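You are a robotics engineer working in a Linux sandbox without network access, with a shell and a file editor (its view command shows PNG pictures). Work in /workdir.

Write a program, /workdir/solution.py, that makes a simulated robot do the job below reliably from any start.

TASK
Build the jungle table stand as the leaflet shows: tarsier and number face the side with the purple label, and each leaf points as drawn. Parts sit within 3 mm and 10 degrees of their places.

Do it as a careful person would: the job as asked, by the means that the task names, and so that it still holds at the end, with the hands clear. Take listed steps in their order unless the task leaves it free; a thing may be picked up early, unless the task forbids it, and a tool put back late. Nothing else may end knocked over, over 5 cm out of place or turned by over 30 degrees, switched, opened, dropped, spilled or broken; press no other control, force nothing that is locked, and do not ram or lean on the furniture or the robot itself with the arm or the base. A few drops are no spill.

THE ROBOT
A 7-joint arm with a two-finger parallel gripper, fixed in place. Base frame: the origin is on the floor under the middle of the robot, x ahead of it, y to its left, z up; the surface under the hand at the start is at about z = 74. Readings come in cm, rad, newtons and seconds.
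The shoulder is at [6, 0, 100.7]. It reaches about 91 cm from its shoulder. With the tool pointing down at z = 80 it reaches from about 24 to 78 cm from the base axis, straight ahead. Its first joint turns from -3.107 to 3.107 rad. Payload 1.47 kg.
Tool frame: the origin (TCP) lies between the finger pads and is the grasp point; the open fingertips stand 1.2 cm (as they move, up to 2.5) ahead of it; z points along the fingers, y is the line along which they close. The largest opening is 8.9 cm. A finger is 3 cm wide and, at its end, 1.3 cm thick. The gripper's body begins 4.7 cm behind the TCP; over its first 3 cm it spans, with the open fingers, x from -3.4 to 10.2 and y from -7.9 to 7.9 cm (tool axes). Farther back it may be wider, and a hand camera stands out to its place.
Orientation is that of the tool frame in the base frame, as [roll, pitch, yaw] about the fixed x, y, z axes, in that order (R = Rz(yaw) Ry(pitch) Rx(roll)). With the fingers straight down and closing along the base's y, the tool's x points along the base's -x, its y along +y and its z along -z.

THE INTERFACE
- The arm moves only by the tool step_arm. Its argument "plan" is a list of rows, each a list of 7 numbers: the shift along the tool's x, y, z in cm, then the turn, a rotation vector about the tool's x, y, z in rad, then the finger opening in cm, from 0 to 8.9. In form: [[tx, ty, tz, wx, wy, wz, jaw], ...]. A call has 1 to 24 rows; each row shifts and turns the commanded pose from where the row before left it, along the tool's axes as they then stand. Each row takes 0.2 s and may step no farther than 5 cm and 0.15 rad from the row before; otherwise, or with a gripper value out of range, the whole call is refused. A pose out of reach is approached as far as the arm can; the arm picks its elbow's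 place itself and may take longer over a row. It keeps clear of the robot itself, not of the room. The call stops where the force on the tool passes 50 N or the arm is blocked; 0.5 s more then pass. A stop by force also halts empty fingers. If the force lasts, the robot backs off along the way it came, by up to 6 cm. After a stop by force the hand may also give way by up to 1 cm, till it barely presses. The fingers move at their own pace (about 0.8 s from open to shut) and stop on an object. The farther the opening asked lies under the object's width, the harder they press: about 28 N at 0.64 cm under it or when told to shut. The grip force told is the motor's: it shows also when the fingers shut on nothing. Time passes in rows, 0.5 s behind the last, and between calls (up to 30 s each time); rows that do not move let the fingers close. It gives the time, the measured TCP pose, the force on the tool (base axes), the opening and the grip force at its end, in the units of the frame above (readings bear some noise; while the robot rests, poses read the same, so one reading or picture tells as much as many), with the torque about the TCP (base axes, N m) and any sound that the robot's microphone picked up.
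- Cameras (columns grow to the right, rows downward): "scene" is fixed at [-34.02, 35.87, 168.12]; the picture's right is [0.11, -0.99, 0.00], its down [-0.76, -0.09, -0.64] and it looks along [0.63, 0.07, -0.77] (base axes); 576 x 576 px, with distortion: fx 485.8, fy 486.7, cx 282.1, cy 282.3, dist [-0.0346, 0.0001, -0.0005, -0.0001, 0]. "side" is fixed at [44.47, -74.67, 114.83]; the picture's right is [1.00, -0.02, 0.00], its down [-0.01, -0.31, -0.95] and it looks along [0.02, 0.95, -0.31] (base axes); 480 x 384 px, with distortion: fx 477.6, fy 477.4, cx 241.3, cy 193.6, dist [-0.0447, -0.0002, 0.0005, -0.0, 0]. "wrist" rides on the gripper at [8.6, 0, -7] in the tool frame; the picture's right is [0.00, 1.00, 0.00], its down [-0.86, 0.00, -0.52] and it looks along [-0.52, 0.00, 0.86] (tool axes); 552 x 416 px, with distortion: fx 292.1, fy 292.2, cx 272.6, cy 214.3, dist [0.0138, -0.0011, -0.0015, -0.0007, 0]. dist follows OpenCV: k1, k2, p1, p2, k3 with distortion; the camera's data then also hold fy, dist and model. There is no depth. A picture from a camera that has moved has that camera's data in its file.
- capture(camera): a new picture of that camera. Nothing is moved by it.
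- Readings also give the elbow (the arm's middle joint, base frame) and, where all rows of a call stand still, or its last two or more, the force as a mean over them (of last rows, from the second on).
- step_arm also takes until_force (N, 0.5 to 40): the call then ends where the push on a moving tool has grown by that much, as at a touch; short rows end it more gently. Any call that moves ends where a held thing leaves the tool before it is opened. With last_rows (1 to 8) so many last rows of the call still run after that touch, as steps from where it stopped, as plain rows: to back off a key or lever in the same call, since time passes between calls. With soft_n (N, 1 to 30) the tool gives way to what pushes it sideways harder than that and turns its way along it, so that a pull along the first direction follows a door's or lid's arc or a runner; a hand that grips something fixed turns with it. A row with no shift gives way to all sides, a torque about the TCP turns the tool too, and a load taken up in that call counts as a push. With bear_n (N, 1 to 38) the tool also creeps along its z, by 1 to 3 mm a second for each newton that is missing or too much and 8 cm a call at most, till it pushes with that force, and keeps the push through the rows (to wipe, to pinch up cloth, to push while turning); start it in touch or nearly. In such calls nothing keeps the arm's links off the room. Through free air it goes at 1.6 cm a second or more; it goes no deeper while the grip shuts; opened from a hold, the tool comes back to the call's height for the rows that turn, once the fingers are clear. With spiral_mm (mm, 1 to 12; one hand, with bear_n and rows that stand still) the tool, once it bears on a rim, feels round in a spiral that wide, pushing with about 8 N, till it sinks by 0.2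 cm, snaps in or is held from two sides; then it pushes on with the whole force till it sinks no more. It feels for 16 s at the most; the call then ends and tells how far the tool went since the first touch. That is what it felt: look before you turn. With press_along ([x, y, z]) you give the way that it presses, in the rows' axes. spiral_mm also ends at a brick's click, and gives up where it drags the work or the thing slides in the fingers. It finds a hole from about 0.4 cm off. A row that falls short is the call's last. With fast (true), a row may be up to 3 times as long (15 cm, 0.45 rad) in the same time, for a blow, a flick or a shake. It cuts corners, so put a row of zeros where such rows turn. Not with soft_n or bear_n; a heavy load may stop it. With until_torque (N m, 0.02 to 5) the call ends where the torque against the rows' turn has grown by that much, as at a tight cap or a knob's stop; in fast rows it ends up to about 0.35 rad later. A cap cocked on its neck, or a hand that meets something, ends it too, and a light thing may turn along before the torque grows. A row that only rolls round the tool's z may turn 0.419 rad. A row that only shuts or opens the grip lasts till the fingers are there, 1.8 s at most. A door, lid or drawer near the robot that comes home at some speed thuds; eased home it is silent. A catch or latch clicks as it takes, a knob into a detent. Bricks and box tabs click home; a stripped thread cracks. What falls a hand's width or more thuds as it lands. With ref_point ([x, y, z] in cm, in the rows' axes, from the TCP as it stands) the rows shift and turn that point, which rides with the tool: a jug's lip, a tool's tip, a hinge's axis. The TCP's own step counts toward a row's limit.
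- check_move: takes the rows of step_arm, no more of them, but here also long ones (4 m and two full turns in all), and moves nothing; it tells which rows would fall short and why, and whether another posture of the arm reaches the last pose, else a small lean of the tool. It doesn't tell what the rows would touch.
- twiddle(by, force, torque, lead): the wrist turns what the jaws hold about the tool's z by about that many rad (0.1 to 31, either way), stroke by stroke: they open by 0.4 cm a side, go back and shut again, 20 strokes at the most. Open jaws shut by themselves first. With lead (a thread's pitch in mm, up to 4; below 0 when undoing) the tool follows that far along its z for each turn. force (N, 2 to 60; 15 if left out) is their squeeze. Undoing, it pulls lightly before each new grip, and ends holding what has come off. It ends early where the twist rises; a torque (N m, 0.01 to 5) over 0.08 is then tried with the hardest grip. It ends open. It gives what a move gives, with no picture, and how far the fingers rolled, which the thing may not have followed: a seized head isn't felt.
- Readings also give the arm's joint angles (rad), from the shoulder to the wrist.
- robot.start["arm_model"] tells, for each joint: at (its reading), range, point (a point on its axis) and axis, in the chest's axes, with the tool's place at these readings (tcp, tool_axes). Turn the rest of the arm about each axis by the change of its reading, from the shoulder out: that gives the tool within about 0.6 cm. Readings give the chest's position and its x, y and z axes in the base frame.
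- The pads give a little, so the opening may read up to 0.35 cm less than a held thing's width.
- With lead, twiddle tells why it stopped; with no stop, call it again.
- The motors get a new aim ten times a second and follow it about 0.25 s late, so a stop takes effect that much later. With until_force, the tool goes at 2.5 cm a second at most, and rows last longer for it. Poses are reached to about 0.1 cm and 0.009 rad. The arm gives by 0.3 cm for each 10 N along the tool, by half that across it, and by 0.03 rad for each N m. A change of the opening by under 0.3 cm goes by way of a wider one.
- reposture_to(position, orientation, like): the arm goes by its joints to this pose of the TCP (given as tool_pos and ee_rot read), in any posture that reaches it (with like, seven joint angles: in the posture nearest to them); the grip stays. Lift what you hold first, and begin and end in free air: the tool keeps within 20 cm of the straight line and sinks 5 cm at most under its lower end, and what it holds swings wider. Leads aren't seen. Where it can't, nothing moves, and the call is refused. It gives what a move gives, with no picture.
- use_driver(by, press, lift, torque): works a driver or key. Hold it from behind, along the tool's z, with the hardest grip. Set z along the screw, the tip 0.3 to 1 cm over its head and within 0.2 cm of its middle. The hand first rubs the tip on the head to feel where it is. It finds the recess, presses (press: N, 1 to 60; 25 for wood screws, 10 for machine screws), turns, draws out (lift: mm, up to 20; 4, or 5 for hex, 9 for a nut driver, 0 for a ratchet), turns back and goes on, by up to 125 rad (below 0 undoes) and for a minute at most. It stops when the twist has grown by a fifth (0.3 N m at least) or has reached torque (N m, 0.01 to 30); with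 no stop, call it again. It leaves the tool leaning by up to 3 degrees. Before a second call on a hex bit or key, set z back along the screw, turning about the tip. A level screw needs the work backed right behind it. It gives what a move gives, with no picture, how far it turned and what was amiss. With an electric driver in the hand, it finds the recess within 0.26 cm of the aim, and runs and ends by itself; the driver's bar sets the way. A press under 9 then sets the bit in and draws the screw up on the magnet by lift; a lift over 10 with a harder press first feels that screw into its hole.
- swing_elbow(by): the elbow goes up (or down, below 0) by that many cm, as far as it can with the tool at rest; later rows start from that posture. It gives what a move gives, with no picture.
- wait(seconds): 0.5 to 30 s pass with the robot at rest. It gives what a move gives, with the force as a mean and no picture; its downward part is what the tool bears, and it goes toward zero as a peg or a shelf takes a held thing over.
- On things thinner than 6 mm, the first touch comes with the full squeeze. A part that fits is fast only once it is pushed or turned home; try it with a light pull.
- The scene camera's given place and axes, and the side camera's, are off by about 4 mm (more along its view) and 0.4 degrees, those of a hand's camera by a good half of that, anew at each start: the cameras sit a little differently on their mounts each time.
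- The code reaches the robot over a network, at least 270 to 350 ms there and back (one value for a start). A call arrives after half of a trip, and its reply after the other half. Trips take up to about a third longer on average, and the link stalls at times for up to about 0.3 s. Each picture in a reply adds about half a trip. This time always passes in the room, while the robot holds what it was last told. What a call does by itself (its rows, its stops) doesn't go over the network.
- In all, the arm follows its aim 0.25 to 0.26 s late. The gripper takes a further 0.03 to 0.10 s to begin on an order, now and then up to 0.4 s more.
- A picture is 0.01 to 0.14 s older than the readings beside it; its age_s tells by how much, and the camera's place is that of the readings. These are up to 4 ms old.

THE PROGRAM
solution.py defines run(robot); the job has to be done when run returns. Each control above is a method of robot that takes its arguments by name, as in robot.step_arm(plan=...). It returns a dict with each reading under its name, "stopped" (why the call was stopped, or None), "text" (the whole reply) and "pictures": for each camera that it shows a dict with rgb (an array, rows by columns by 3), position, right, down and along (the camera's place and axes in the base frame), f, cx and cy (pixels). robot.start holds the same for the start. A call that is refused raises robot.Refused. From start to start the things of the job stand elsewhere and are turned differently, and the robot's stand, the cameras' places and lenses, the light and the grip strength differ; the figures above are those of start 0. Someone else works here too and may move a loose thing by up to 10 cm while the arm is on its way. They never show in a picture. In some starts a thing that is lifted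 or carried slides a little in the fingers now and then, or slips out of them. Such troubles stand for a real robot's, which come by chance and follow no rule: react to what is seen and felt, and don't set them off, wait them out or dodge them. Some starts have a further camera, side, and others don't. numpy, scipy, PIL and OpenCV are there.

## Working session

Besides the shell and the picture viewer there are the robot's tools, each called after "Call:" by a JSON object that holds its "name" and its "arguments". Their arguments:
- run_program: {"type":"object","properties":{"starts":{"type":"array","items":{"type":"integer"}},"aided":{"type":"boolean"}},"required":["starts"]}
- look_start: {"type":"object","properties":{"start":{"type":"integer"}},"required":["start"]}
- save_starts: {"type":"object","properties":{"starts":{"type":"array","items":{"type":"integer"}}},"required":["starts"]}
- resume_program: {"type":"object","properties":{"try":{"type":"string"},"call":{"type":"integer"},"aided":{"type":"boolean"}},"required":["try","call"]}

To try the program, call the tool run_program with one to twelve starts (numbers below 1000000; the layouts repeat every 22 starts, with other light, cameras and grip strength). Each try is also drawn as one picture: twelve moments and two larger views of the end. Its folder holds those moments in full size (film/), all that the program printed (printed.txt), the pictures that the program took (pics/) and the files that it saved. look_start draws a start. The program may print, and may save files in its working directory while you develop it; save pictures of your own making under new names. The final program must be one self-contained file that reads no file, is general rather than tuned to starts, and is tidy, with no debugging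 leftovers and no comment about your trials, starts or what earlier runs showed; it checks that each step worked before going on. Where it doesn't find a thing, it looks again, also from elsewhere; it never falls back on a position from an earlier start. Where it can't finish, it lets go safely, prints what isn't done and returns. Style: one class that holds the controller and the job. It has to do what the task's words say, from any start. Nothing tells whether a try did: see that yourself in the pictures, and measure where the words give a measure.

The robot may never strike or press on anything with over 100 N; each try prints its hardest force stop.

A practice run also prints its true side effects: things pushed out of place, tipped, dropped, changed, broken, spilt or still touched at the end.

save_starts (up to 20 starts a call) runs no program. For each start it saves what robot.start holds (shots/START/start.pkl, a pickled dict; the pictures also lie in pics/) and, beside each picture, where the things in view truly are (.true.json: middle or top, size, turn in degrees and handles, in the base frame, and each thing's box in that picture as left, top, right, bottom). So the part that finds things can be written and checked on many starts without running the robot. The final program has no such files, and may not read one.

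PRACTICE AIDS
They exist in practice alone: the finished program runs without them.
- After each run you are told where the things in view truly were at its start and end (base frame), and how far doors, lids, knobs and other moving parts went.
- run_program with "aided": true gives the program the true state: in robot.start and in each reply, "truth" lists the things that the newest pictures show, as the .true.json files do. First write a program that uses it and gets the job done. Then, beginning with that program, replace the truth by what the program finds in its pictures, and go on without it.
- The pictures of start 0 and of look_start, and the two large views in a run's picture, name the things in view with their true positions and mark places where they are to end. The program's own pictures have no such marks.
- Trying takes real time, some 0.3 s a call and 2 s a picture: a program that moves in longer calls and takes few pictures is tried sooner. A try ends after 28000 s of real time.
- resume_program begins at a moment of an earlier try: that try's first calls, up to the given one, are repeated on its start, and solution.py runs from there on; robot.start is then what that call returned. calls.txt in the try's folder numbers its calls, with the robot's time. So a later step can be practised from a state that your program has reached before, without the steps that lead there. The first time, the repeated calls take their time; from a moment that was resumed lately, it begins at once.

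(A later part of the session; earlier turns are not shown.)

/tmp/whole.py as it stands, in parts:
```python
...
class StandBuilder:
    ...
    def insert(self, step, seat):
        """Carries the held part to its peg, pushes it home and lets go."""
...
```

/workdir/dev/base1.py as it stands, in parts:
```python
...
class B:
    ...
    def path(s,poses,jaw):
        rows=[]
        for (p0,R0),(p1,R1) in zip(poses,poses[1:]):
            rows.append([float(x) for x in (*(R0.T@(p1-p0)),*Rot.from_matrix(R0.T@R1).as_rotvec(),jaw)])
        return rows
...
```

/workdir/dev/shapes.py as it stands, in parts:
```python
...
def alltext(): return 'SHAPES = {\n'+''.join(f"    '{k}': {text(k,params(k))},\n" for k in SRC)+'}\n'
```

```bash
cd /workdir && cat src/a_geo.py; cat dev/dbg.py; cat dev/dbgd.py; cat dev/ed.py; cat dev/tr.sh; cat dev/t38.py; cat dev/t21.py
```

```text
"""Builds the jungle table stand, step by step as its leaflet shows.

Each part is known by its shape and colours. The hand's camera finds it, measures it
on the table and again in the fingers, and checks it once it sits on its peg.
Lengths are in cm and angles in rad; a pose is a 4 x 4 matrix.
"""
from collections import Counter
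from contextlib import suppress
from functools import lru_cache, partial
from itertools import combinations, permutations, product
from types import SimpleNamespace as Record

import cv2
import numpy as np
from scipy.spatial import ConvexHull, cKDTree
from scipy.spatial.transform import Rotation

# ---------------------------------------------------------------- poses

UP = np.array([0.0, 0.0, 1.0])


def unit(v):
    v = np.asarray(v, float)
    return v / np.maximum(np.linalg.norm(v, axis=-1, keepdims=True), 1e-12)


def wrap(angle, period=2 * np.pi):
    return (angle + period / 2) % period - period / 2


def shift(x=0.0, y=0.0, z=0.0):
    pose = np.eye(4)
    pose[:3, 3] = x, y, z
    return pose


def turn(x=0.0, y=0.0, z=0.0):
    """The pose that turns by a rotation vector."""
    pose = np.eye(4)
    pose[:3, :3] = cv2.Rodrigues(np.array([x, y, z], float))[0]
    return pose


def inverse(pose):
    back = np.eye(4)
    back[:3, :3] = pose[:3, :3].T
    back[:3, 3] = -pose[:3, :3].T @ pose[:3, 3]
    return back


def carry(pose, points):
    return np.asarray(points, float) @ pose[:3, :3].T + pose[:3, 3]


def rotation_of(pose):
    return Rotation.from_matrix(pose[:3, :3]).as_rotvec()


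def heading(pose):
    return np.arctan2(pose[1, 0] - pose[0, 1], pose[0, 0] + pose[1, 1])


def tilt_of(pose):
    return np.arccos(np.clip(pose[2, 2], -1, 1))


def angle_between(one, two):
    return np.linalg.norm(rotation_of(inverse(one) @ two))


def raised(pose, by):
    return shift(z=by) @ pose


def nudge(pose, step, about):
    """The pose, shifted by step[:3] and turned by step[3:] about a point."""
    return shift(*(about + step[:3])) @ turn(*step[3:]) @ shift(*-about) @ pose


# ---------------------------------------------------------------- shapes of the parts

def box(x0, x1, y0, y1, z0, z1):
    return np.array([[x, y, z] for x in (x0, x1) for y in (y0, y1) for z in (z0, z1)], float)


def lathe(*rings, oval=1.0, sides=28):
    """Rings of (radius, height) round the z axis."""
    a = np.arange(sides) * 2 * np.pi / sides
    return np.vstack([np.c_[r * np.cos(a), oval * r * np.sin(a), np.full(sides, z)] for r, z in rings])


def peg(width, foot, top, bevel, x=0.0, y=0.0):
    a, b = width / 2, width / 2 - bevel
    return np.vstack([box(-a, a, -a, a, foot, top - bevel), box(-b, b, -b, b, foot, top)]) + [x, y, 0]


def rod(start, end, radius, end_radius=None):
    axis = np.subtract(end, start)
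    swing = unit(np.cross(UP, axis)) * np.arccos(unit(axis)[2])
    rings = (radius, 0), (end_radius or radius, np.linalg.norm(axis))
    return carry(shift(*start) @ turn(*swing), lathe(*rings, sides=16))


def blade(root, tip, width, thick, belly, full, part=(0.0, 1.0)):
    """A pointed leaf from root to tip, both given as (x, z)."""
    t = np.linspace(*part, 15)
    half = width / 2 * np.sin(np.pi * t ** belly).clip(1e-3) ** full
    dx, dz = np.subtract(tip, root)
    flat = np.vstack([np.c_[t * np.hypot(dx, dz), side * half, np.full(len(t), z)]
                      for side in (-1, 1) for z in (-thick / 2, thick / 2)])
    return carry(shift(root[0], 0, root[1]) @ turn(y=-np.arctan2(dz, dx)), flat)


def mirrored(*solids):
    return [(colour, points * [side, 1, 1]) for colour, points in solids for side in (1, -1)]


def around(count, *solids):
    return [(colour, carry(turn(z=2 * np.pi * k / count), points)) for colour, points in solids for k in range(count)]


def slab(outline, y0, y1):
    """A plate, mirrored about x = 0, from (x, z) points."""
    return np.array([[side * x, y, z] for x, z in outline for side in (1, -1) for y in (y0, y1)], float)


#SHAPES


def build(solids):
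    """Turns convex solids into what is needed to draw them and to find their edges."""
    pieces, samples = [], []
    for colour, points in solids:
        hull = ConvexHull(points)
        corners = points[hull.vertices]
        middle = (corners.max(0) + corners.min(0)) / 2
        pieces.append(Record(colour=colour, corners=corners, middle=middle,
                             radius=np.linalg.norm(corners - middle, axis=1).max(),
                             planes=np.unique(hull.equations.round(6), axis=0)))
        for face, others in enumerate(hull.neighbors):
            for k, other in enumerate(others):
                one, two = hull.equations[[face, other], :3]
                if other < face or one @ two > 0.99999:
                    continue
                a, b = points[np.delete(hull.simplices[face], k)]
                length = np.linalg.norm(b - a)
                count = max(1, round(length / 0.22))
                samples += [[*(a + (b - a) * (i + 0.5) / count), *((b - a) / length), *one, *two,
                             length / count, len(pieces) - 1] for i in range(count)]
    samples = np.array(samples)
    corners = np.vstack([p.corners for p in pieces])
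    middle = (corners.max(0) + corners.min(0)) / 2
    return Record(pieces=pieces, corners=corners, middle=middle,
                  radius=np.linalg.norm(corners - middle, axis=1).max(),
                  point=samples[:, :3], along=samples[:, 3:6], one=samples[:, 6:9], two=samples[:, 9:12],
                  length=samples[:, 12], piece=samples[:, 13].astype(int))


@lru_cache(None)
def shape_of(kind):
    return build(SHAPES['plinth'][1:] if kind == 'pegs' else SHAPES[kind])


@lru_cache(None)
def skin_of(kind):
    """Points all over the surface of a part."""
    spacing = 0.8 if kind == 'plinth' else 0.4
    points = []
    for _, solid in SHAPES[kind]:
        for a, b, c in solid[ConvexHull(solid).simplices]:
            count = int(max(np.linalg.norm([b - a, c - a, c - b], axis=1)) / spacing) + 1
            i, j = np.triu_indices(count + 1)
            points.append(a + np.outer(i, b - a) / count + np.outer(j - i, c - a) / count)
    points = np.vstack(points)
    points = points[np.argsort(-np.linalg.norm(points - shape_of(kind).middle, axis=1))]
    return points[np.unique(np.round(points / spacing), axis=0, return_index=True)[1]]


# How many times in a full turn each part looks the same.
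FOLD = {'cane': 4, 'stump': 4, 'crown': 4, 'flower': 6, 'sign': 2, 'ear': 1, 'head': 1, 'body': 1, 'leaf': 1}


def spins(count, fold=1):
    return [turn(z=2 * np.pi * k / count / fold) for k in range(count)]


def grounded(kind, pose, level):
    return raised(pose, level - carry(pose, shape_of(kind).corners)[:, 2].min())


@lru_cache(None)
def leans_of(kind, lying):
    """The ways in which a part may stand, and if asked also lie, on a level surface."""
    downs = [-UP, turn(y=-0.36)[:3, :3] @ -UP] if kind == 'leaf' else [-UP]
    if lying:
        solids = [points for _, points in SHAPES[kind]]
        centre = np.average([points.mean(0) for points in solids], 0, [ConvexHull(p).volume for p in solids])
        planes = ConvexHull(np.vstack(solids)).equations
        height = -(planes[:, :3] @ centre + planes[:, 3])
        overhang = ((centre + planes[:, :3] * height[:, None]) @ planes[:, :3].T + planes[:, 3]).max(1)
        for k in np.argsort(height):
            twins = np.array([carry(spin, planes[k, :3]) for spin in spins(FOLD[kind])])
            if overhang[k] < 0.03 and (twins @ np.transpose(downs)).max() < 0.88:
                downs.append(planes[k, :3])
    return [turn(*unit(np.cross(down, -UP) + [1e-9, 0, 0]) * np.arccos(np.clip(-down[2], -1, 1))) for down in downs]


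@lru_cache(None)
def rests_of(kind, lying):
    """All those ways, turned to every side, on the level z = 0."""
    upright = spins({'leaf': 18, 'flower': 1, 'cane': 1, 'stump': 1}.get(kind, 12 // FOLD[kind]), FOLD[kind])
    return [grounded(kind, spin @ lean, 0) for lean in leans_of(kind, lying)
            for spin in (upright if tilt_of(lean) < 0.4 else spins(14))]
import pickle, time, traceback
RESUME = None
OUT = open('trace.txt', 'w')
np.set_printoptions(precision=2, suppress=True, linewidth=160)
_fit = fit
LAST = []
def fit(shape, pose, views, *a, **k):
    r = _fit(shape, pose, views, *a, **k); LAST.append(r); del LAST[:-30]; return r
def d6(a, b):
    d = inverse(a) @ b
    return f'{d[:3,3]} {np.degrees(rotation_of(d)).round(1)}'
class Dbg(StandBuilder):
    log = []; states = []; n = 0; clock = 0; tag = ''
    def say(s, *a): print(f'[{s.clock:.0f}s p{s.n}]', *a, file=OUT, flush=True)
    def attempt(s, name, action):
        def wrapped():
            try: action()
            except RuntimeError as e: s.say('!!', name, e, *([np.array(s.joints), s.tool[:3, 3], [l for l in s.reply['text'].split('\n') if 'short' in l]] if 'short' in str(e) else [])); raise
        return super().attempt(name, wrapped)
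    def note(s, reply, aim=None):
        s.clock = reply['clock']; s.force = np.array(reply['ft_force']); s.reply = reply
        if reply['stopped'] and not getattr(s, 'quiet', 0): s.say('STOP', reply['stopped'][:70], s.force, reply['tool_pos'])
        if 'sound' in reply['text'].lower() or 'heard' in reply['text'].lower(): s.say('SOUND', [l for l in reply['text'].split('\n') if 'sound' in l.lower() or 'heard' in l.lower()])
        return super().note(reply, aim)
    def look(s):
        v = super().look(); s.n += 1; v.n = s.n
        s.log.append(dict(n=s.n, jpg=cv2.imencode('.png', np.uint8((v.rgb * np.float32(s.white)).round().clip(0, 255)))[1], pose=v.pose, tool=v.tool, gap=s.gap, white=s.white, mount=s.mount,
                          focal=v.focal, centre=v.centre, lens=v.lens, things=[(t.kind, t.pose) for t in s.things()], seated=s.seated,
                          held=(s.held.kind, s.held.pose) if s.held else None, truth=getattr(s.robot, 'truth', None), tag=s.tag))
        s.tag = ''
        return v
    def survey(s):
        if RESUME:
            d = pickle.load(open(f'/workdir/runs/{RESUME[0]}/log.pkl', 'rb'))
            st = dict([x for x in d['states'] if x['call'] == RESUME[1]][0]); s.robot.calls = st.pop('call')
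            st['loose'] = [Record(**p) for p in st['loose']]
            vars(s).update(st, table=d['table'], room=d['room']); return
        super().survey()
        s.say('mount', d6(np.eye(4), s.mount), 'plinth', s.plinth[:3, 3], round(np.degrees(heading(s.plinth)), 1))
        s.say('parts', ' '.join(f'{p.kind}{p.score:.2f}@{p.pose[0,3]:.0f},{p.pose[1,3]:.0f}' for p in s.loose))
    def do_step(s, step):
        s.say('=====', step.name, 'call', getattr(s.robot, 'calls', 0))
        s.states.append(dict(call=getattr(s.robot, 'calls', 0), seated=s.seated, plinth=s.plinth, mount=s.mount, white=s.white, jaw=s.jaw, lost_at=s.lost_at,
                             loose=[{k: v for k, v in vars(p).items() if k != 'views'} for p in s.loose]))
        return super().do_step(step)
    def measure(s, part):
        r = super().measure(part); s.say('measured', r.kind, f'{r.score:.2f}', r.pose[:3, 3], f'yaw {np.degrees(heading(r.pose)):.0f} tilt {np.degrees(tilt_of(r.pose)):.0f}', 'loose', len(s.loose), 'clutter', len(s.clutter)); return r
    def pick(s, part, grip):
        g = part.pose @ grip.pose
        s.say('grip', f'w{grip.width:.2f} cost {grip.cost:.2f}', grip.pose[:3, 3], f'pitch {np.degrees(np.pi - tilt_of(grip.pose)):.0f}', 'q', np.array(s.joints))
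        super().pick(part, grip)
    def set_jaw(s, w):
        super().set_jaw(w)
        if w == 0: s.say('gap', s.gap, s.reply['finger_force'])
    def set_down(s, pose):
        s.say('set down', pose[:3, 3], f'tilt {np.degrees(tilt_of(pose)):.0f}'); return super().set_down(pose)
    def measure_held(s, view):
        old = s.held.pose; del LAST[:]
        try: return super().measure_held(view)
        finally: s.say('held', ' | '.join(f'{d6(old, r.pose)} m{r.match:.2f}' for r in (LAST[0], max(LAST[1:], key=lambda r: r.match))), 'gap', s.gap)
    def find_seat(s, step, views, others=()):
        old = s.plinth; del LAST[:]
        try: r = super().find_seat(step, views, others)
        finally: s.say('stand', d6(old, LAST[0].pose), ' '.join(f'm{x.match:.2f}' for x in LAST))
        if step.on: s.say('  seat', d6(s.plinth @ drawn_place(step.name), r))
        return r
    def move_aside(s, part, limit=np.inf, depth=0):
        s.say('aside', part.kind, f'{limit:.1f}', depth); return super().move_aside(part, limit, depth)
    def review(s, views):
        old = list(s.loose); super().review(views)
        for tag, a, b in (('gone', old, s.loose), ('new', s.loose, old)):
            for p in a:
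                if all(p is not q for q in b): s.say(tag, p.kind, f'{p.score:.2f}', p.pose[:3, 3], f'tilt {np.degrees(tilt_of(p.pose)):.0f}')
    def press(s, seat):
        s.quiet = 1
        try: r = super().press(seat)
        finally: s.quiet = 0
        s.say(f'press left {r:.2f}', (s.tool @ s.held.pose - seat)[:2, 3], s.force); return r
    def find_front(s, ear):
        n = len(ear.views); old = ear.pose; super().find_front(ear); s.say('front', f'{red_share(ear.pose, ear.views, solids_of(s.things(ear))):.2f}', len(ear.views), 'turned' * bool(angle_between(old, ear.pose) > 1))
    def place_plinth(s, goal):
        s.say('plinth to', goal[:3, 3], np.degrees(heading(goal)).round()); super().place_plinth(goal)
    def find_stand(s):
        old = s.plinth; super().find_stand(); s.say('stand found', d6(old, s.plinth), f'm{LAST[-1].match:.2f}')
    def inspect(s):
        super().inspect(); s.say('inspected', s.inspected, f'm{LAST[-1].match:.2f}')
    def check(s, step, views):
        r = super().check(step, views); s.say('check', d6(s.plinth @ drawn_place(step.name), r.pose), f'm{r.match:.2f}', r.there, r.home); return r
class Timed:
    def __init__(s, r): s.r = r; s.start = r.start; s.t = {}; s.calls = 0; s.Refused = r.Refused
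    def __getattr__(s, n):
        f = getattr(s.r, n)
        def g(**k):
            t = time.time(); s.calls += 1; r = f(**k); s.truth = r.get('truth'); s.t[n] = s.t.get(n, 0) + time.time() - t; return r
        return g
def run(robot):
    t0 = time.time(); robot = Timed(robot)
    s = Dbg(robot)
    try: s.work()
    except Exception: print(traceback.format_exc()[-900:])
    print('END', len(s.seated), s.clock, s.n, 'cpu', round(time.process_time()), 'wall', round(time.time() - t0))
    s.say('END', len(s.seated), 'cpu', round(time.process_time()), 'wall', round(time.time() - t0), {k: round(v) for k, v in robot.t.items()})
    pickle.dump(dict(log=s.log, table=s.table, room=s.room, states=s.states), open('log.pkl', 'wb'))
import pickle, time, traceback
RESUME = None
OUT = open('trace.txt', 'w')
np.set_printoptions(precision=2, suppress=True, linewidth=160)
_fit = fit
LAST = []
def fit(shape, pose, views, *a, **k):
    r = _fit(shape, pose, views, *a, **k); LAST.append(r); del LAST[:-30]; return r
def d6(a, b):
    d = inverse(a) @ b
    return f'{d[:3,3]} {np.degrees(rotation_of(d)).round(1)}'
class Dbg(StandBuilder):
    log = []; states = []; n = 0; clock = 0; tag = ''
    def say(s, *a): print(f'[{s.clock:.0f}s p{s.n}]', *a, file=OUT, flush=True)
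    def attempt(s, name, action):
        def wrapped():
            try: action()
            except RuntimeError as e: s.say('!!', name, e, *([np.array(s.joints), s.tool[:3, 3], [l for l in s.reply['text'].split('\n') if 'short' in l]] if 'short' in str(e) else [])); raise
        return super().attempt(name, wrapped)
    def note(s, reply, aim=None):
        s.clock = reply['clock']; s.force = np.array(reply['ft_force']); s.reply = reply
        if reply['stopped'] and not getattr(s, 'quiet', 0): s.say('STOP', reply['stopped'][:70], s.force, reply['tool_pos'])
        if 'sound' in reply['text'].lower() or 'heard' in reply['text'].lower(): s.say('SOUND', [l for l in reply['text'].split('\n') if 'sound' in l.lower() or 'heard' in l.lower()])
        return super().note(reply, aim)
    def look(s):
        v = super().look(); s.n += 1; v.n = s.n
        s.log.append(dict(n=s.n, jpg=cv2.imencode('.png', np.uint8((v.rgb * np.float32(s.white)).round().clip(0, 255)))[1], pose=v.pose, tool=v.tool, gap=s.gap, white=s.white, mount=s.mount,
                          focal=v.focal, centre=v.centre, lens=v.lens, things=[(t.kind, t.pose) for t in s.things()], seated=s.seated,
                          held=(s.held.kind, s.held.pose) if s.held else None, truth=getattr(s.robot, 'truth', None), tag=s.tag))
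        s.tag = ''
        return v
    def survey(s):
        if RESUME:
            d = pickle.load(open(f'/workdir/runs/{RESUME[0]}/log.pkl', 'rb'))
            st = dict([x for x in d['states'] if x['call'] == RESUME[1]][0]); s.robot.calls = st.pop('call')
            st['loose'] = [Record(**p) for p in st['loose']]
            vars(s).update(st, table=d['table'], room=d['room']); return
        super().survey()
        s.say('mount', d6(np.eye(4), s.mount), 'plinth', s.plinth[:3, 3], round(np.degrees(heading(s.plinth)), 1))
        s.say('parts', ' '.join(f'{p.kind}{p.score:.2f}@{p.pose[0,3]:.0f},{p.pose[1,3]:.0f}' for p in s.loose))
    def do_step(s, step):
        s.say('=====', step.name, 'call', getattr(s.robot, 'calls', 0))
        s.states.append(dict(call=getattr(s.robot, 'calls', 0), seated=s.seated, plinth=s.plinth, mount=s.mount, white=s.white, jaw=s.jaw, lost_at=s.lost_at,
                             loose=[{k: v for k, v in vars(p).items() if k != 'views'} for p in s.loose]))
        return super().do_step(step)
    def measure(s, part):
        r = super().measure(part); s.say('measured', r.kind, f'{r.score:.2f}', r.pose[:3, 3], f'yaw {np.degrees(heading(r.pose)):.0f} tilt {np.degrees(tilt_of(r.pose)):.0f}', 'loose', len(s.loose), 'clutter', len(s.clutter)); return r
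    def pick(s, part, grip):
        g = part.pose @ grip.pose
        s.say('grip', f'w{grip.width:.2f} cost {grip.cost:.2f}', grip.pose[:3, 3], f'pitch {np.degrees(np.pi - tilt_of(grip.pose)):.0f}', 'q', np.array(s.joints))
        super().pick(part, grip)
    def set_jaw(s, w):
        super().set_jaw(w)
        if w == 0: s.say('gap', s.gap, s.reply['finger_force'])
    def set_down(s, pose):
        s.say('set down', pose[:3, 3], f'tilt {np.degrees(tilt_of(pose)):.0f}'); return super().set_down(pose)
    def measure_held(s, view):
        old = s.held.pose; del LAST[:]
        try: return super().measure_held(view)
        finally: s.say('held', ' | '.join(f'{d6(old, r.pose)} m{r.match:.2f}' for r in (LAST[0], max(LAST[1:], key=lambda r: r.match))), 'gap', s.gap)
    def find_seat(s, step, views, others=()):
        old = s.plinth; del LAST[:]
        try: r = super().find_seat(step, views, others)
        finally: s.say('stand', d6(old, LAST[0].pose), ' '.join(f'm{x.match:.2f}' for x in LAST))
        if step.on: s.say('  seat', d6(s.plinth @ drawn_place(step.name), r))
        return r
    def move_aside(s, part, limit=np.inf, depth=0):
        s.say('aside', part.kind, f'{limit:.1f}', depth); return super().move_aside(part, limit, depth)
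    def review(s, views):
        old = list(s.loose); super().review(views)
        for tag, a, b in (('gone', old, s.loose), ('new', s.loose, old)):
            for p in a:
                if all(p is not q for q in b): s.say(tag, p.kind, f'{p.score:.2f}', p.pose[:3, 3], f'tilt {np.degrees(tilt_of(p.pose)):.0f}')
    def press(s, seat):
        s.quiet = 1
        try: r = super().press(seat)
        finally: s.quiet = 0
        s.say(f'press left {r:.2f}', (s.tool @ s.held.pose - seat)[:2, 3], s.force); return r
    def find_front(s, ear):
        n = len(ear.views); old = ear.pose; super().find_front(ear); s.say('front', f'{red_share(ear.pose, ear.views, solids_of(s.things(ear))):.2f}', len(ear.views), 'turned' * bool(angle_between(old, ear.pose) > 1))
    def place_plinth(s, goal):
        s.say('plinth to', goal[:3, 3], np.degrees(heading(goal)).round()); super().place_plinth(goal)
    def find_stand(s):
        old = s.plinth; super().find_stand(); s.say('stand found', d6(old, s.plinth), f'm{LAST[-1].match:.2f}')
    def inspect(s):
        super().inspect(); s.say('inspected', s.inspected, f'm{LAST[-1].match:.2f}')
    def check(s, step, views):
        r = super().check(step, views); s.say('check', d6(s.plinth @ drawn_place(step.name), r.pose), f'm{r.match:.2f}', r.there, r.home); return r
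class Timed:
    def __init__(s, r): s.r = r; s.start = r.start; s.t = {}; s.calls = 0; s.Refused = r.Refused
    def __getattr__(s, n):
        f = getattr(s.r, n)
        def g(**k):
            t = time.time(); s.calls += 1; r = f(**k); s.truth = r.get('truth'); s.t[n] = s.t.get(n, 0) + time.time() - t; return r
        return g
def run(robot):
    t0 = time.time(); robot = Timed(robot)
    s = Dbg(robot)
    try: s.work()
    except Exception: print(traceback.format_exc()[-900:])
    print('END', len(s.seated), s.clock, s.n, 'cpu', round(time.process_time()), 'wall', round(time.time() - t0))
    s.say('END', len(s.seated), 'cpu', round(time.process_time()), 'wall', round(time.time() - t0), {k: round(v) for k, v in robot.t.items()})
    pickle.dump(dict(log=s.log, table=s.table, room=s.room, states=s.states), open('log.pkl', 'wb'))
_ins = Dbg.insert
Dbg.dropped = set()
RNG = np.random.default_rng(int(time.time() * 1000) % 100000)
def insert(s, step, seat):
    if step.name in s.dropped or (step.kind == 'cane' and RNG.random() < 0.6): 
        s.dropped.add(step.name); return _ins(s, step, seat)
    s.dropped.add(step.name)
    s.rise(OVER_PARTS + 1 - lowest(s.aim, s.boxes()).min())
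    goal = within_reach(s.holding_at(seat, max(step.peg + 3, OVER_PARTS - seat[2, 3])))
    mode = RNG.integers(3)
    path = arc(s.aim, raised(goal, s.aim[2, 3] - goal[2, 3]), 4.0)
    if mode:
        mid = path[int(RNG.uniform(0.1, 0.8) * len(path))]
        if headroom(mid, s.boxes(), s.cloud()) > 2: s.travel(mid)
    if mode != 1:
        p = to_polar(s.aim); p[3:5] += RNG.uniform(-0.6, 0.6, 2); p[2] += 1.5
        q = within_reach(from_polar(*p))
        if arm_for(q).can and lowest(q, s.boxes()).min() > OVER_PARTS - 1 and headroom(q, s.boxes(), s.cloud()) > 2: s.move(q)
    s.say('DROP', step.kind, mode, s.tool[:3, 3])
    s.held, s.lost_at, s.jaw = None, s.tool[:3, 3], WIDE
    s.follow([s.aim])
    raise RuntimeError(f'the {step.kind} was dropped for practice')
Dbg.insert = insert
s=p=None
def load(q):
    global s,p; p='/workdir/'+q; s=open(p).read()
def save(): open(p,'w').write(s)
def rep(a,b):
    global s
    assert s.count(a)>=1,a
    s=s.replace(a,b); save()
def between(a,b,new):
    global s
    i=s.index(a); j=s.index(b,i) if b else len(s); s=s[:i]+new+s[j:]; save()
#!/bin/bash
# brief trace: only the unusual lines
for r in "$@"; do for f in /workdir/runs/$r/trace.txt; do echo "## $f"; python3 - $f <<'P'
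import sys,re
for l in open(sys.argv[1]):
    l=l.rstrip()
    m=re.search(r'press left (\S+)',l)
    if m and float(m[1])<.22: continue
    m=re.search(r'measured \w+ (\S+).*tilt (\d+)',l)
    if m and float(m[1])>.64 and int(m[2])<36: continue
    m=re.search(r'held \[(.*?)\] \[(.*?)\] m(\S+) \| .* m(\S+)',l)
    if m and float(m[3])>.38 and float(m[4])-float(m[3])<.07 and max(abs(float(x)) for x in m[1].split())<.2: continue
    m=re.search(r'check \[(.*?)\] \[(.*?)\] m(\S+) True True',l)
    if m and float(m[3])>.42 and max(abs(float(x)) for x in m[1].split())<.2: continue
    m=re.search(r'stand \[(.*?)\] \[.*?\] m(\S+)',l)
    if m and float(m[2])>.36 and max(abs(float(x)) for x in m[1].split())<.15: continue
    if re.search(r'=====|\] gap |  seat |\] grip |\] mount |\] front .* 2 $|changed by as much|\] parts ',l): continue
    print(l[:150])
P
done; done
"""uprighting with the real move_aside in the mock"""
from t21 import *
m0=lambda: state('029_start135',call=130)
def study(kind,lean,at):
    m=m0(); rng=np.random.default_rng(1); m.loose=[p for p in m.loose if np.linalg.norm(p.pose[:2,3]-at)>14]
    if not any(s.kind==kind for s in m.to_do()): m.seated=()
    out=[]
    pose=shift(*at,74)@turn(z=rng.uniform(0,6.3))@grounded(kind,lean,0)
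    for k in range(4):
        part=Record(kind=kind,pose=pose,score=.9,views=[]); m.loose.append(part); got=[]
        m.pick=lambda part,grip: got.append(grip); m.set_down=lambda pose: Record(); m.failed=[]
        t=time.process_time()
        try: m.move_aside(part)
        except Exception as e: out.append(str(e)[-30:]); break
        g=got[0]; m.loose.pop(); L=lambda p:f'{180-np.degrees(tilt_of(p@g.pose)):.0f}'
        out.append(f'c{g.cost:.1f} w{g.width:.1f} L{L(pose)}>{L(g.goal)} t{np.degrees(tilt_of(g.goal)):.0f} ({time.process_time()-t:.0f}s)')
        pose=g.goal
        if tilt_of(pose)<(1.2 if kind=='leaf' else .7): break
    return ' | '.join(out)
for kind in sys.argv[1:] or FOLD:
    done=[]
    for lean in leans_of(kind,True):
        t=round(np.degrees(tilt_of(lean)))
        if tilt_of(lean)>.7 and t not in done and (kind!='head' or t>95):
            done.append(t); print(kind,f'tilt {t} down {-lean[2,:3]}',study(kind,lean,np.array([54,-12.])),flush=True)
from mock import *
def state(run,call=None,k=None):
    d=pickle.load(open(f'/workdir/runs/{run}/log.pkl','rb')); st=dict(d['states'][k] if call is None else [x for x in d['states'] if x['call']==call][0]); st.pop('call')
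    st['loose']=[Record(**p) for p in st['loose']]; m=Mock(Fake()); m.out=[]; m.sc=dict(st,table=d['table'],room=d['room']); m.survey(); return m
if __name__=='__main__':
    m=state('024_start21',k=-3); part=[p for p in m.loose if p.kind=='ear'][0]; print(part.pose.round(2))
    cloud=m.cloud(part); rows=rough_rows(part); g=grip_set(rows); src=m.at_source(part,g,cloud); print(len(rows),np.isfinite(src.cost).sum())
    goals=m.at_spots(part,g,cloud,0); print(len(goals),[x.pose[:2,3] for x in goals[::12]])
    tot=np.array([src.cost+x.cost for x in goals]); ok=np.isfinite(tot).any(0); print('both',ok.sum(),'src free',sum(np.isfinite(src.crowding(k)) for k in np.flatnonzero(ok)))
    for k in np.flatnonzero(np.isfinite(src.cost))[::12]:
        T=part.pose@g.pose[k]; print(g.pose[k][:3,3].round(2),g.pose[k][:3,2].round(2),round(g.width[k],1),'goal tips',lowest(goals[0].pose@g.pose[k],g.boxes[k])[[0,2,6]].round(1)-74)
```

```bash
cd /workdir && python3 - <<'P'
import sys; sys.path.insert(0,'dev')
import shapes; print(shapes.alltext())
P
cat dev/mock.py | head -80; cd dev && OMP_NUM_THREADS=1 python3 t38.py leaf
```

```text
SHAPES = {
    'plinth': [
        ('marble', np.vstack([lathe((2.04, 0), (2.04, 2.2)) + [x * (11 - 2.04), y * (5.5 - 2.04), 0] for x in (-1, 1) for y in (-1, 1)])),
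        ('brass', peg(0.95, 2.2, 3.6, 0.14, 0, 1.2)),
        *mirrored(('brass', peg(0.95, 2.2, 3.6, 0.14, 8.01, 2.0)),
                  ('brass', lathe((0.37, 2.2), (0.37, 3.4 - 0.12), (0.37 - 0.12, 3.4), sides=16) + [4.31, -3.3, 0]))],
    'cane': [
        ('cane', lathe((1.34, 0), (1.34, 0.22), (1.17, 0.81))),
        ('cane', lathe((1.17, 0.81), (1.16, 4.71))),
        ('cane', lathe((1.16, 4.71), (1.36, 4.88), (1.36, 5.19), (1.29, 5.22))),
        ('wood', peg(0.99, 5.22, 7.8, 0.14))],
    'stump': [
        ('bark', lathe((2.3, 0), (2.2, 0.58))),
        ('bark', lathe((2.2, 0.58), (2.06, 2.38))),
        ('wood', peg(0.98, 2.38, 3.8, 0.11))],
    'flower': [
        ('red', lathe((0.89, 0), (0.89, 1.04))),
        ('red', lathe((0.89, 1.04), (1.23, 2.49))),
        *around(6, ('red', np.vstack([lathe((0.3, 1.04), sides=10) + [0.89 - 0.3, 0, 0], lathe((0.44, 2.43), (0.44, 2.5), sides=10) + [1.08, 0, 0]]))),
        ('gold', lathe((0.52, 2.49), (0.52, 2.5), sides=16))],
    'body': [
        ('fur', lathe((1.65, 0), (2.03, 0.76), (2.03, 1.98), (1.71, 3.3), (1.46, 4.18), oval=1.01)),
        ('wood', peg(0.99, 4.18, 5.6, 0.16)),
        ('cream', rod((0, -1.5, 1.89), (0, -2.04, 1.89), 1.36, 0.99) * [0.87, 1, 1]),
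        *mirrored(('fur', rod((1.58, -0.37, 3.31), (1.85, -1.43, 2.49), 0.3)),
                  ('fur', rod((1.85, -1.43, 2.49), (0.73, -2.24, 2.7), 0.3)),
                  ('red', lathe((0.52, 0), (0.52, 0.3), (0.3, 0.6), oval=1.28, sides=12) + [1.35, -1.47, 0])),
        ('fur', rod((0, 1.7, 0.69), (0, 2.99, 0.89), 0.25)),
        ('fur', rod((0, 2.99, 0.89), (0, 3.39, 2.15), 0.25)),
        ('fur', rod((0, 3.39, 2.15), (0, 2.91, 3.4), 0.25))],
    'head': [
        ('fur', lathe((1.68, 0), (2.4, 0.61), (2.76, 1.4), (2.84, 2.12), (2.74, 3.05), (2.37, 4.0), oval=0.8)),
        *mirrored(('wood', peg(0.57, 4.0, 4.9, 0.08, 1.45, 0.0)),
                  ('dark', rod((1.15, -1.69, 2.38), (1.3, -2.16, 2.38), 1.13)),
                  ('iris', rod((1.3, -2.16, 2.38), (1.3 + 0.06, -2.16 - 0.2, 2.38), 1.05, 0.65)))],
    'ear': [
        ('fur', slab([(0.65, 0), (1.03, 1.0), (0.88, 1.9), (0, 2.95)], -0.62, 0.62)),
        ('red', slab([(0.4, 0.39), (0.7, 1.11), (0.55, 1.84), (0, 2.5)], -0.62 - 0.04, 0))],
    'leaf': [
        ('leaf', lathe((1.35, 0), (1.35, 1.18))),
        ('leaf', blade((1.0, 0.48), (7.86, 2.66), 3.69, 0.23, 0.9, 0.98)),
        ('vein', rod((1.56, 0, 0.84), (7.36, 0, 2.71), 0.07)),
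        ('hole', box(-0.52, 0.52, -0.52, 0.52, 1.18 - 0.02, 1.18 + 0.005))],
    'crown': [
        ('leaf', lathe((1.33, 0), (1.33, 2.85))),
        *around(4, ('sprout', blade((0.47, 3.07), (2.35, 6.12), 1.9, 0.26, 0.81, 0.9)))],
    'sign': [
        ('gold', lathe((1.34, 0), (1.34, 3.06))),
        ('gold', carry(shift(z=5.29) @ turn(x=np.pi / 2), lathe((2.38, -0.4), (2.38, 0.4), sides=40)))],
}

"""planning-only mock: truth instead of vision, kinematic arm"""
from lib import *
import traceback, data
np.set_printoptions(precision=1, suppress=True, linewidth=160)
def scene(s):
    f=f'/workdir/v/scene{s}.pkl'
    if os.path.exists(f): return pickle.load(open(f,'rb'))
    T={}
    for j in glob.glob(f'/workdir/shots/{s}/pics/*.true.json'):
        for t in json.load(open(j))['things']:
            if t['name'] in KIND: T[tuple(t['centre'])]=t
    things=[]
    for t in T.values():
        k,p=truth_pose(t)
        if k=='ear' and t['tilt']>30: p=shift(*t['centre'])@turn(z=np.radians(t['yaw']))@turn(x=np.radians(t['tilt']))@shift(0,0,-1.45)
        if k=='leaf': p=shift(*t['centre'])@turn(z=np.radians(t['yaw']))@turn(y=np.radians(min(t['tilt'],21)))@shift(-3.3,0,-1.3)
        things.append(Record(kind=k,pose=grounded(k,p,max(t['foot_top_z'][0],74)),score=.9))
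    plinth=[t for t in things if t.kind=='plinth'][0]; things=without(things,plinth)
    if s in data.RUNS:
        V,_,_=data.load(s); table=map_table(V); room=table.room
        lf=find_leaflet(V)
        if lf: room=np.vstack([room,lf.skin]); table.top&=~lf.shade
        things+=[Record(kind='flower',pose=p.pose,score=.9) for p in find_parts(V,table,['flower'],[plinth]+things,False) if p.score>.5][:2]
    else:
        pts=np.array([t.pose[:2,3] for t in things+[plinth]])-CELLS[0,0,:2]
        top=cv2.fillConvexPoly(np.zeros(CELLS.shape[:2],np.uint8),cv2.convexHull(np.int32(pts[:,::-1])),1)
        top=cv2.dilate(top,np.ones((17,17),np.uint8))>0
        bare=top&(cKDTree(cloud_of(things+[plinth])[:,:2]).query(CELLS[...,:2])[0]>2)
        table=Record(top=top,bare=bare,wall=np.zeros((0,3))); room=np.zeros((0,3))
    rng=np.random.default_rng(s)
    for k in FOLD:
        while sum(t.kind==k for t in things)<sum(x.kind==k for x in STEPS.values()):
            c=CELLS[table.bare]; c=c[rng.integers(len(c))]
            if 28<np.linalg.norm((c-SHOULDER)[:2])<80 and np.linalg.norm((cloud_of(things+[plinth])-c)[:,:2],axis=1).min()>3.5+2*(k!='flower'):
                things.append(Record(kind=k,pose=shift(*c)@turn(z=rng.uniform(0,6)),score=.9))
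    r=dict(plinth=levelled(plinth.pose),loose=things,table=table,room=room); pickle.dump(r,open(f,'wb')); return r
class Fake:
    class Refused(Exception): pass
    def __init__(s): s.pose=from_polar(0,38,101,0,-.3,0); s.gap=8.9; s.rows=0; s.start=s.reply(); s.width=0
    def reply(s): return {'tool_pos':s.pose[:3,3],'ee_rot':Rotation.from_matrix(s.pose[:3,:3]).as_euler('xyz'),'finger_gap':s.gap,'joint angles':[0]*7,'ft_force':[0]*3,'wrist_torque':[0]*3,'stopped':None,'text':''}
    def step_arm(s,plan,**k):
        for r in plan:
            s.pose=s.pose@shift(*r[:3])@turn(*r[3:6]); s.gap=r[6] or s.width; s.rows+=1
            if arm_for(s.pose).span>STRETCH+.8: print('   OUT OF REACH',s.pose[:3,3],arm_for(s.pose).span)
        s.rows+=4
        return s.reply()
class Mock(StandBuilder):
    pics=0; out=None
    def survey(s): vars(s).update(s.sc)
    def look(s): s.pics+=1; return Record(tool=s.tool)
    def is_gone(s,p,v): return False
    def review(s,v): pass
    def measure(s,part): part.views=s.look_at(middle_of(part),2); return part
    def track_stand(s,*a): pass
    def find_stand(s): s.stand_lost=False; s.look_at(s.plinth[:3,3],3,near=32); print('  plinth now',s.plinth[:3,3],np.degrees(heading(s.plinth)).round())
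    def inspect(s): s.look_at(carry(s.plinth, 11 * UP), 3, near=28, spread=1.0, facing=s.plinth[:3, 1] / 2); s.inspected=True
    def find_seat(s,step,*a): return s.plinth@drawn_place(step.name)
    def measure_held(s,v): pass
    def press(s,seat): s.move(s.holding_at(seat)); return 0
    def check(s,step,views): return Record(there=True,home=True,pose=s.plinth@drawn_place(step.name))
    def hover(s,pose,grip): s.robot.width=grip.width; super().hover(pose,grip)
    def pick(s,part,grip):
        L=lambda p:f'{180-np.degrees(tilt_of(p@grip.pose)):.0f}'
        s.out.append(f'{part.kind}(w{grip.width:.1f} c{grip.cost:.1f} L{L(part.pose)}>{L(grip.goal)})'); super().pick(part,grip)
    def set_down(s,pose):
        s.out[-1]='*'+s.out[-1]+(f't{np.degrees(tilt_of(pose)):.0f}' if tilt_of(pose)>.1 else '')
        tool=s.holding_at(pose); p=super().set_down(pose); p.pose=pose
        if tilt_of(pose)<.7 and p.kind=='leaf': p.pose=grounded('leaf',shift(*pose[:3,3])@turn(z=heading(pose)),74)
        return p
import lib; lib.fit=lambda shape,pose,*a,**k: Record(pose=pose,match=1)
if __name__=='__main__':
  for n in eval(sys.argv[1]):
    t=time.process_time(); m=Mock(Fake()); m.sc=scene(n); m.out=[]; t=time.process_time()
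    try: m.work()
    except Exception: print(traceback.format_exc()[-300:])
    odd=[o for o in m.out if o[0]=='*' or float(o.split(' c')[1].split()[0])>float(os.environ.get('C',2))]
    print(f'S{n}: {len(m.seated)}/17 pics {m.pics} rows {m.robot.rows} cpu {time.process_time()-t:.0f} |',' '.join(odd),flush=True)
leaf tilt 170 down [-0.2 -0.   1. ] c11.5 w3.7 L30>76 t63 (7s)
leaf tilt 90 down [-0.1  1.   0. ] c19.8 w1.2 L0>27 t63 (4s)
```

```bash
cd /workdir && grep -n "leaf" runs/030_start202/trace.txt | head -60 | cut -c1-170; ls runs | tail -45 | tr '\n' ' '; ls runs/030_start202
```

```text
2:[125s p24] parts ear0.95@37,-15 stump0.93@71,-21 head0.92@59,-7 leaf0.92@34,33 leaf0.90@59,7 ear0.86@50,-26 cane0.85@63,48 body0.84@34,-9 sign0.79@42,-35 crown0.79@33,6
246:[1694s p183] ===== left leaf call 677
247:[1706s p185] measured leaf 0.89 [58.55  7.34 74.53] yaw -84 tilt 22 loose 8 clutter 21
248:[1706s p185] aside leaf 7.2 0
254:[1734s p186] !! left leaf the leaf has left the fingers
256:[1759s p189] ===== left leaf call 701
257:[1776s p191] new leaf 0.92 [ 63.08 -14.73  75.44] tilt 170
258:[1788s p193] measured leaf 0.77 [ 63.05 -14.72  75.4 ] yaw -117 tilt 170 loose 8 clutter 123
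259:[1788s p193] aside leaf inf 0
265:[1826s p195] ===== left leaf call 722
266:[1834s p197] measured leaf 0.91 [ 68.4  -17.49  75.45] yaw 17 tilt 170 loose 8 clutter 460
267:[1834s p197] aside leaf inf 0
273:[1867s p199] ===== left leaf call 739
274:[1878s p201] measured leaf 0.89 [ 67.57 -19.19  75.45] yaw -66 tilt 170 loose 8 clutter 282
275:[1878s p201] aside leaf inf 0
281:[1912s p203] ===== left leaf call 756
282:[1920s p205] measured leaf 0.91 [ 68.42 -17.49  75.45] yaw -30 tilt 170 loose 8 clutter 457
283:[1920s p205] aside leaf inf 0
289:[1956s p207] ===== left leaf call 773
290:[1965s p209] measured leaf 0.92 [ 68.39 -17.65  75.44] yaw -31 tilt 170 loose 8 clutter 458
291:[1965s p209] aside leaf inf 0
297:[2002s p211] ===== left leaf call 790
298:[2016s p213] measured leaf 0.92 [50.01 25.1  74.98] yaw -143 tilt 21 loose 8 clutter 302
299:[2016s p213] aside leaf 7.7 0
305:[2046s p214] !! left leaf the leaf has left the fingers
307:[2068s p217] ===== left leaf call 814
308:[2085s p219] new leaf 0.84 [ 69.53 -17.05  75.42] tilt 170
309:[2102s p221] measured leaf 0.88 [ 69.55 -17.06  75.44] yaw -58 tilt 170 loose 8 clutter 30
310:[2102s p221] aside leaf inf 0
316:[2146s p223] ===== left leaf call 839
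317:[2163s p225] measured leaf 0.74 [34.01 32.99 74.55] yaw -90 tilt 0 loose 8 clutter 1172
320:[2182s p226] DROP leaf 0 [33.9  33.66 87.15]
322:[2184s p226] !! left leaf the leaf was dropped for practice
324:[2209s p229] ===== left leaf call 867
325:[2228s p231] new leaf 0.92 [30.85 31.95 75.11] tilt 26
326:[2242s p233] measured leaf 0.92 [30.86 31.96 75.17] yaw -5 tilt 27 loose 8 clutter 1367
327:[2242s p233] aside leaf inf 0
334:[2273s p235] ===== left leaf call 892
335:[2283s p237] measured leaf 0.64 [ 61.17 -16.51  74.52] yaw -6 tilt 22 loose 8 clutter 404
338:[2296s p238] !! left leaf the fingers met something beside the leaf
339:[2298s p238] ===== left leaf call 903
340:[2310s p240] measured leaf 0.70 [ 61.21 -16.48  74.53] yaw -6 tilt 22 loose 8 clutter 334
343:[2323s p241] !! left leaf the fingers met something beside the leaf
344:[2325s p241] ===== left leaf call 915
345:[2337s p243] measured leaf 0.68 [ 61.2  -16.49  74.54] yaw -6 tilt 22 loose 8 clutter 331
354:[2373s p246] ===== right leaf call 937
355:[2404s p250] measured leaf 0.92 [ 66.81 -37.69  74.31] yaw 161 tilt 11 loose 7 clutter 577
356:[2404s p250] measured leaf 0.92 [ 66.81 -37.69  74.31] yaw 161 tilt 11 loose 7 clutter 577
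357:[2404s p250] aside leaf 4.0 0
363:[2434s p252] ===== right leaf call 961
364:[2445s p254] measured leaf 0.73 [ 63.96 -20.25  74.55] yaw 71 tilt 22 loose 7 clutter 467
367:[2464s p255] DROP leaf 0 [ 64.21 -19.6   88.8 ]
368:[2466s p255] !! right leaf the leaf was dropped for practice
369:[2467s p255] ===== right leaf call 975
370:[2478s p257] new leaf 0.82 [ 67.75 -24.68  74.48] tilt 22
371:[2486s p257] !! right leaf the arm fell short of its goal by 0.7 cm (out of its range) [-0.37  0.91  0.08  1.01 -0.06  1.24  0.02] [ 70.94 -22.01  85.8 ] []
372:[2495s p257] ===== right leaf call 984
373:[2504s p259] measured leaf 0.86 [ 67.78 -24.68  74.56] yaw 75 tilt 21 loose 7 clutter 318
408:[2693s p280] ===== back leaf call 1072
409:[2710s p282] measured leaf 0.89 [ 33.12 -55.35  75.44] yaw -94 tilt 170 loose 4 clutter 379
024_start21 024_start3 025_start2 026_start110 026_start111 026_start113 026_start114 026_start116 026_start117 026_start118 026_start119 026_start120 026_start121 026_start122 026_start123 027_start120 028_start112 028_start115 028_start124 028_start125 028_start126 028_start127 028_start128 028_start129 028_start130 028_start131 028_start138 029_start133 029_start135 029_start142 029_start145 029_start148 029_start149 029_start152 029_start160 030_start200 030_start201 030_start202 030_start203 030_start204 030_start205 030_start206 030_start207 030_start208 030_start209 calls.txt
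film.png
printed.txt
solution.py
trace.txt
```

```bash
cd /workdir && for r in runs/030_start2*; do echo "## $r"; grep -n -B5 "has left the fingers" $r/trace.txt | grep -E "grip|gap|left the f|set down|measured" | cut -c1-140; done | head -120; grep -n "def levelled" -A4 src/*.py
```

```text
## runs/030_start200
## runs/030_start201
79-[622s p77] measured body 0.85 [66.83 -9.48 74.03] yaw 37 tilt 0 loose 14 clutter 221
80-[622s p77] grip w1.00 cost 0.09 [0.   0.   6.79] pitch 0 q [-0.37  0.6   0.31  1.55 -0.2   1.03 -1.43]
81-[633s p78] gap 1.02 27.7
82:[636s p78] !! body the body has left the fingers
## runs/030_start202
249-[1706s p185] grip w2.70 cost 6.79 [-1.03 -0.38  2.88] pitch 0 q [-0.5   0.4   0.69  1.94 -0.31  0.91 -1.3 ]
250-[1728s p186] gap 2.7 27.8
251-[1730s p186] set down [ 62.01 -15.67  74.  ] tilt 0
254:[1734s p186] !! left leaf the leaf has left the fingers
300-[2016s p213] grip w2.67 cost 5.70 [-0.26 -0.    3.3 ] pitch 21 q [ 0.01  0.15  0.57  2.18 -0.1   0.83 -1.44]
301-[2036s p214] gap 2.66 27.4
302-[2038s p214] set down [ 63.73 -19.02  74.  ] tilt 0
305:[2046s p214] !! left leaf the leaf has left the fingers
## runs/030_start203
39-[394s p50] grip w2.67 cost 8.97 [ 2.82 -0.58  2.74] pitch 59 q [ 1.19 -0.37 -0.06  2.71 -0.03  0.8   0.03]
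40-[429s p51] gap 2.69 27.6
41-[430s p51] set down [ 64.76 -13.95  74.18] tilt 11
44:[436s p51] !! left flower the flower has left the fingers
## runs/030_start204
## runs/030_start205
56-[468s p54] grip w4.34 cost 10.11 [-1.36  0.34  2.73] pitch 25 q [-1.21  0.65  0.16  1.47 -0.11  1.03 -1.5 ]
57-[494s p55] gap 4.25 27.4
58-[496s p55] set down [ 62.23 -24.3   74.46] tilt 11
61:[499s p55] !! stump the stump has left the fingers
189-[1362s p132] grip w2.95 cost 7.30 [ 0.92 -0.88  3.41] pitch 78 q [-1.05  0.67 -0.02  1.41  0.01  1.07 -1.56]
190-[1388s p133] gap 2.68 27.2
191-[1390s p133] set down [ 34.77 -55.91  74.18] tilt 11
194:[1395s p133] !! right flower the flower has left the fingers
## runs/030_start206
108-[823s p86] set down [24.92 34.77 74.18] tilt 11
109-[828s p87] held [ 0.02 -0.04 -0.04] [-1.  -0.4  2.3] m0.57 | [ 0.03 -0.05 -0.05] [-1.1 -0.5  2.3] m0.57 gap 2.66
113:[836s p87] !! recovery the flower has left the fingers
## runs/030_start207
161-[1294s p129] measured head 0.90 [66.95 -6.9  73.99] yaw 70 tilt 1 loose 13 clutter 431
162-[1294s p129] grip w0.60 cost 0.28 [0.  0.  6.6] pitch 0 q [-0.29  0.6   0.26  1.54 -0.17  1.02 -1.44]
163-[1304s p130] gap 0.62 25.2
166:[1310s p130] !! head the head has left the fingers
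263-[2122s p202] grip w1.29 cost 7.07 [ 2.45 -0.04  2.84] pitch 80 q [-0.05  0.52 -0.06  1.63  0.03  0.99 -1.54]
264-[2148s p203] gap 1.31 26.0
265-[2149s p203] set down [65.71 -9.97 74.13] tilt 11
266-[2155s p204] held [ 0.01 -0.   -0.05] [-0.  -0.3 -0. ] m0.53 | [-91.53  -9.07  52.37] [-121.6  -10.4  125.1] m0.54 gap 1.31
267:[2157s p204] !! right ear the ear has left the fingers
## runs/030_start208
## runs/030_start209
39-[406s p53] measured flower 0.80 [ 53.32 -24.74  74.52] yaw 16 tilt 0 loose 16 clutter 1120
40-[406s p53] grip w2.80 cost 0.37 [0.   0.   3.67] pitch 0 q [-0.37  0.38 -0.12  1.89  0.05  0.87 -0.04]
41-[419s p54] gap 2.78 27.9
43:[423s p54] !! left flower the flower has left the fingers
247-[1756s p173] grip w1.28 cost 3.30 [-1.2  -0.01  3.48] pitch 1 q [-0.29  0.26  0.26  2.09 -0.09  0.8   0.06]
248-[1780s p174] gap 1.34 27.3
249-[1782s p174] set down [ 46.01 -38.99  74.  ] tilt 0
251:[1786s p174] !! left ear the ear has left the fingers
379-[2561s p247] measured leaf 0.86 [42.14 20.   74.5 ] yaw -134 tilt 21 loose 8 clutter 2
380-[2561s p247] grip w2.70 cost 2.98 [-0.74 -0.    2.79] pitch 10 q [ 2.63  0.11 -2.16  2.43  0.13  0.78 -0.1 ]
381-[2576s p248] gap 2.67 27.7
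382:[2580s p248] !! left leaf the leaf has left the fingers
442-[2934s p286] grip w2.72 cost 4.43 [ 1.53 -1.23  5.01] pitch 70 q [ 0.73  0.58  0.11  1.59 -0.07  0.98 -1.5 ]
443-[2961s p287] gap 2.9 27.1
444-[2963s p287] set down [ 71. -15.  74.] tilt 0
446:[2970s p287] !! middle left cane the cane has left the fingers
src/c_find.py:228:def levelled(pose):
src/c_find.py-229-    return shift(*pose[:2, 3], TABLE) @ turn(z=heading(pose))
src/c_find.py-230-
src/c_find.py-231-
src/c_find.py-232-def find_plinth(views, table):
```

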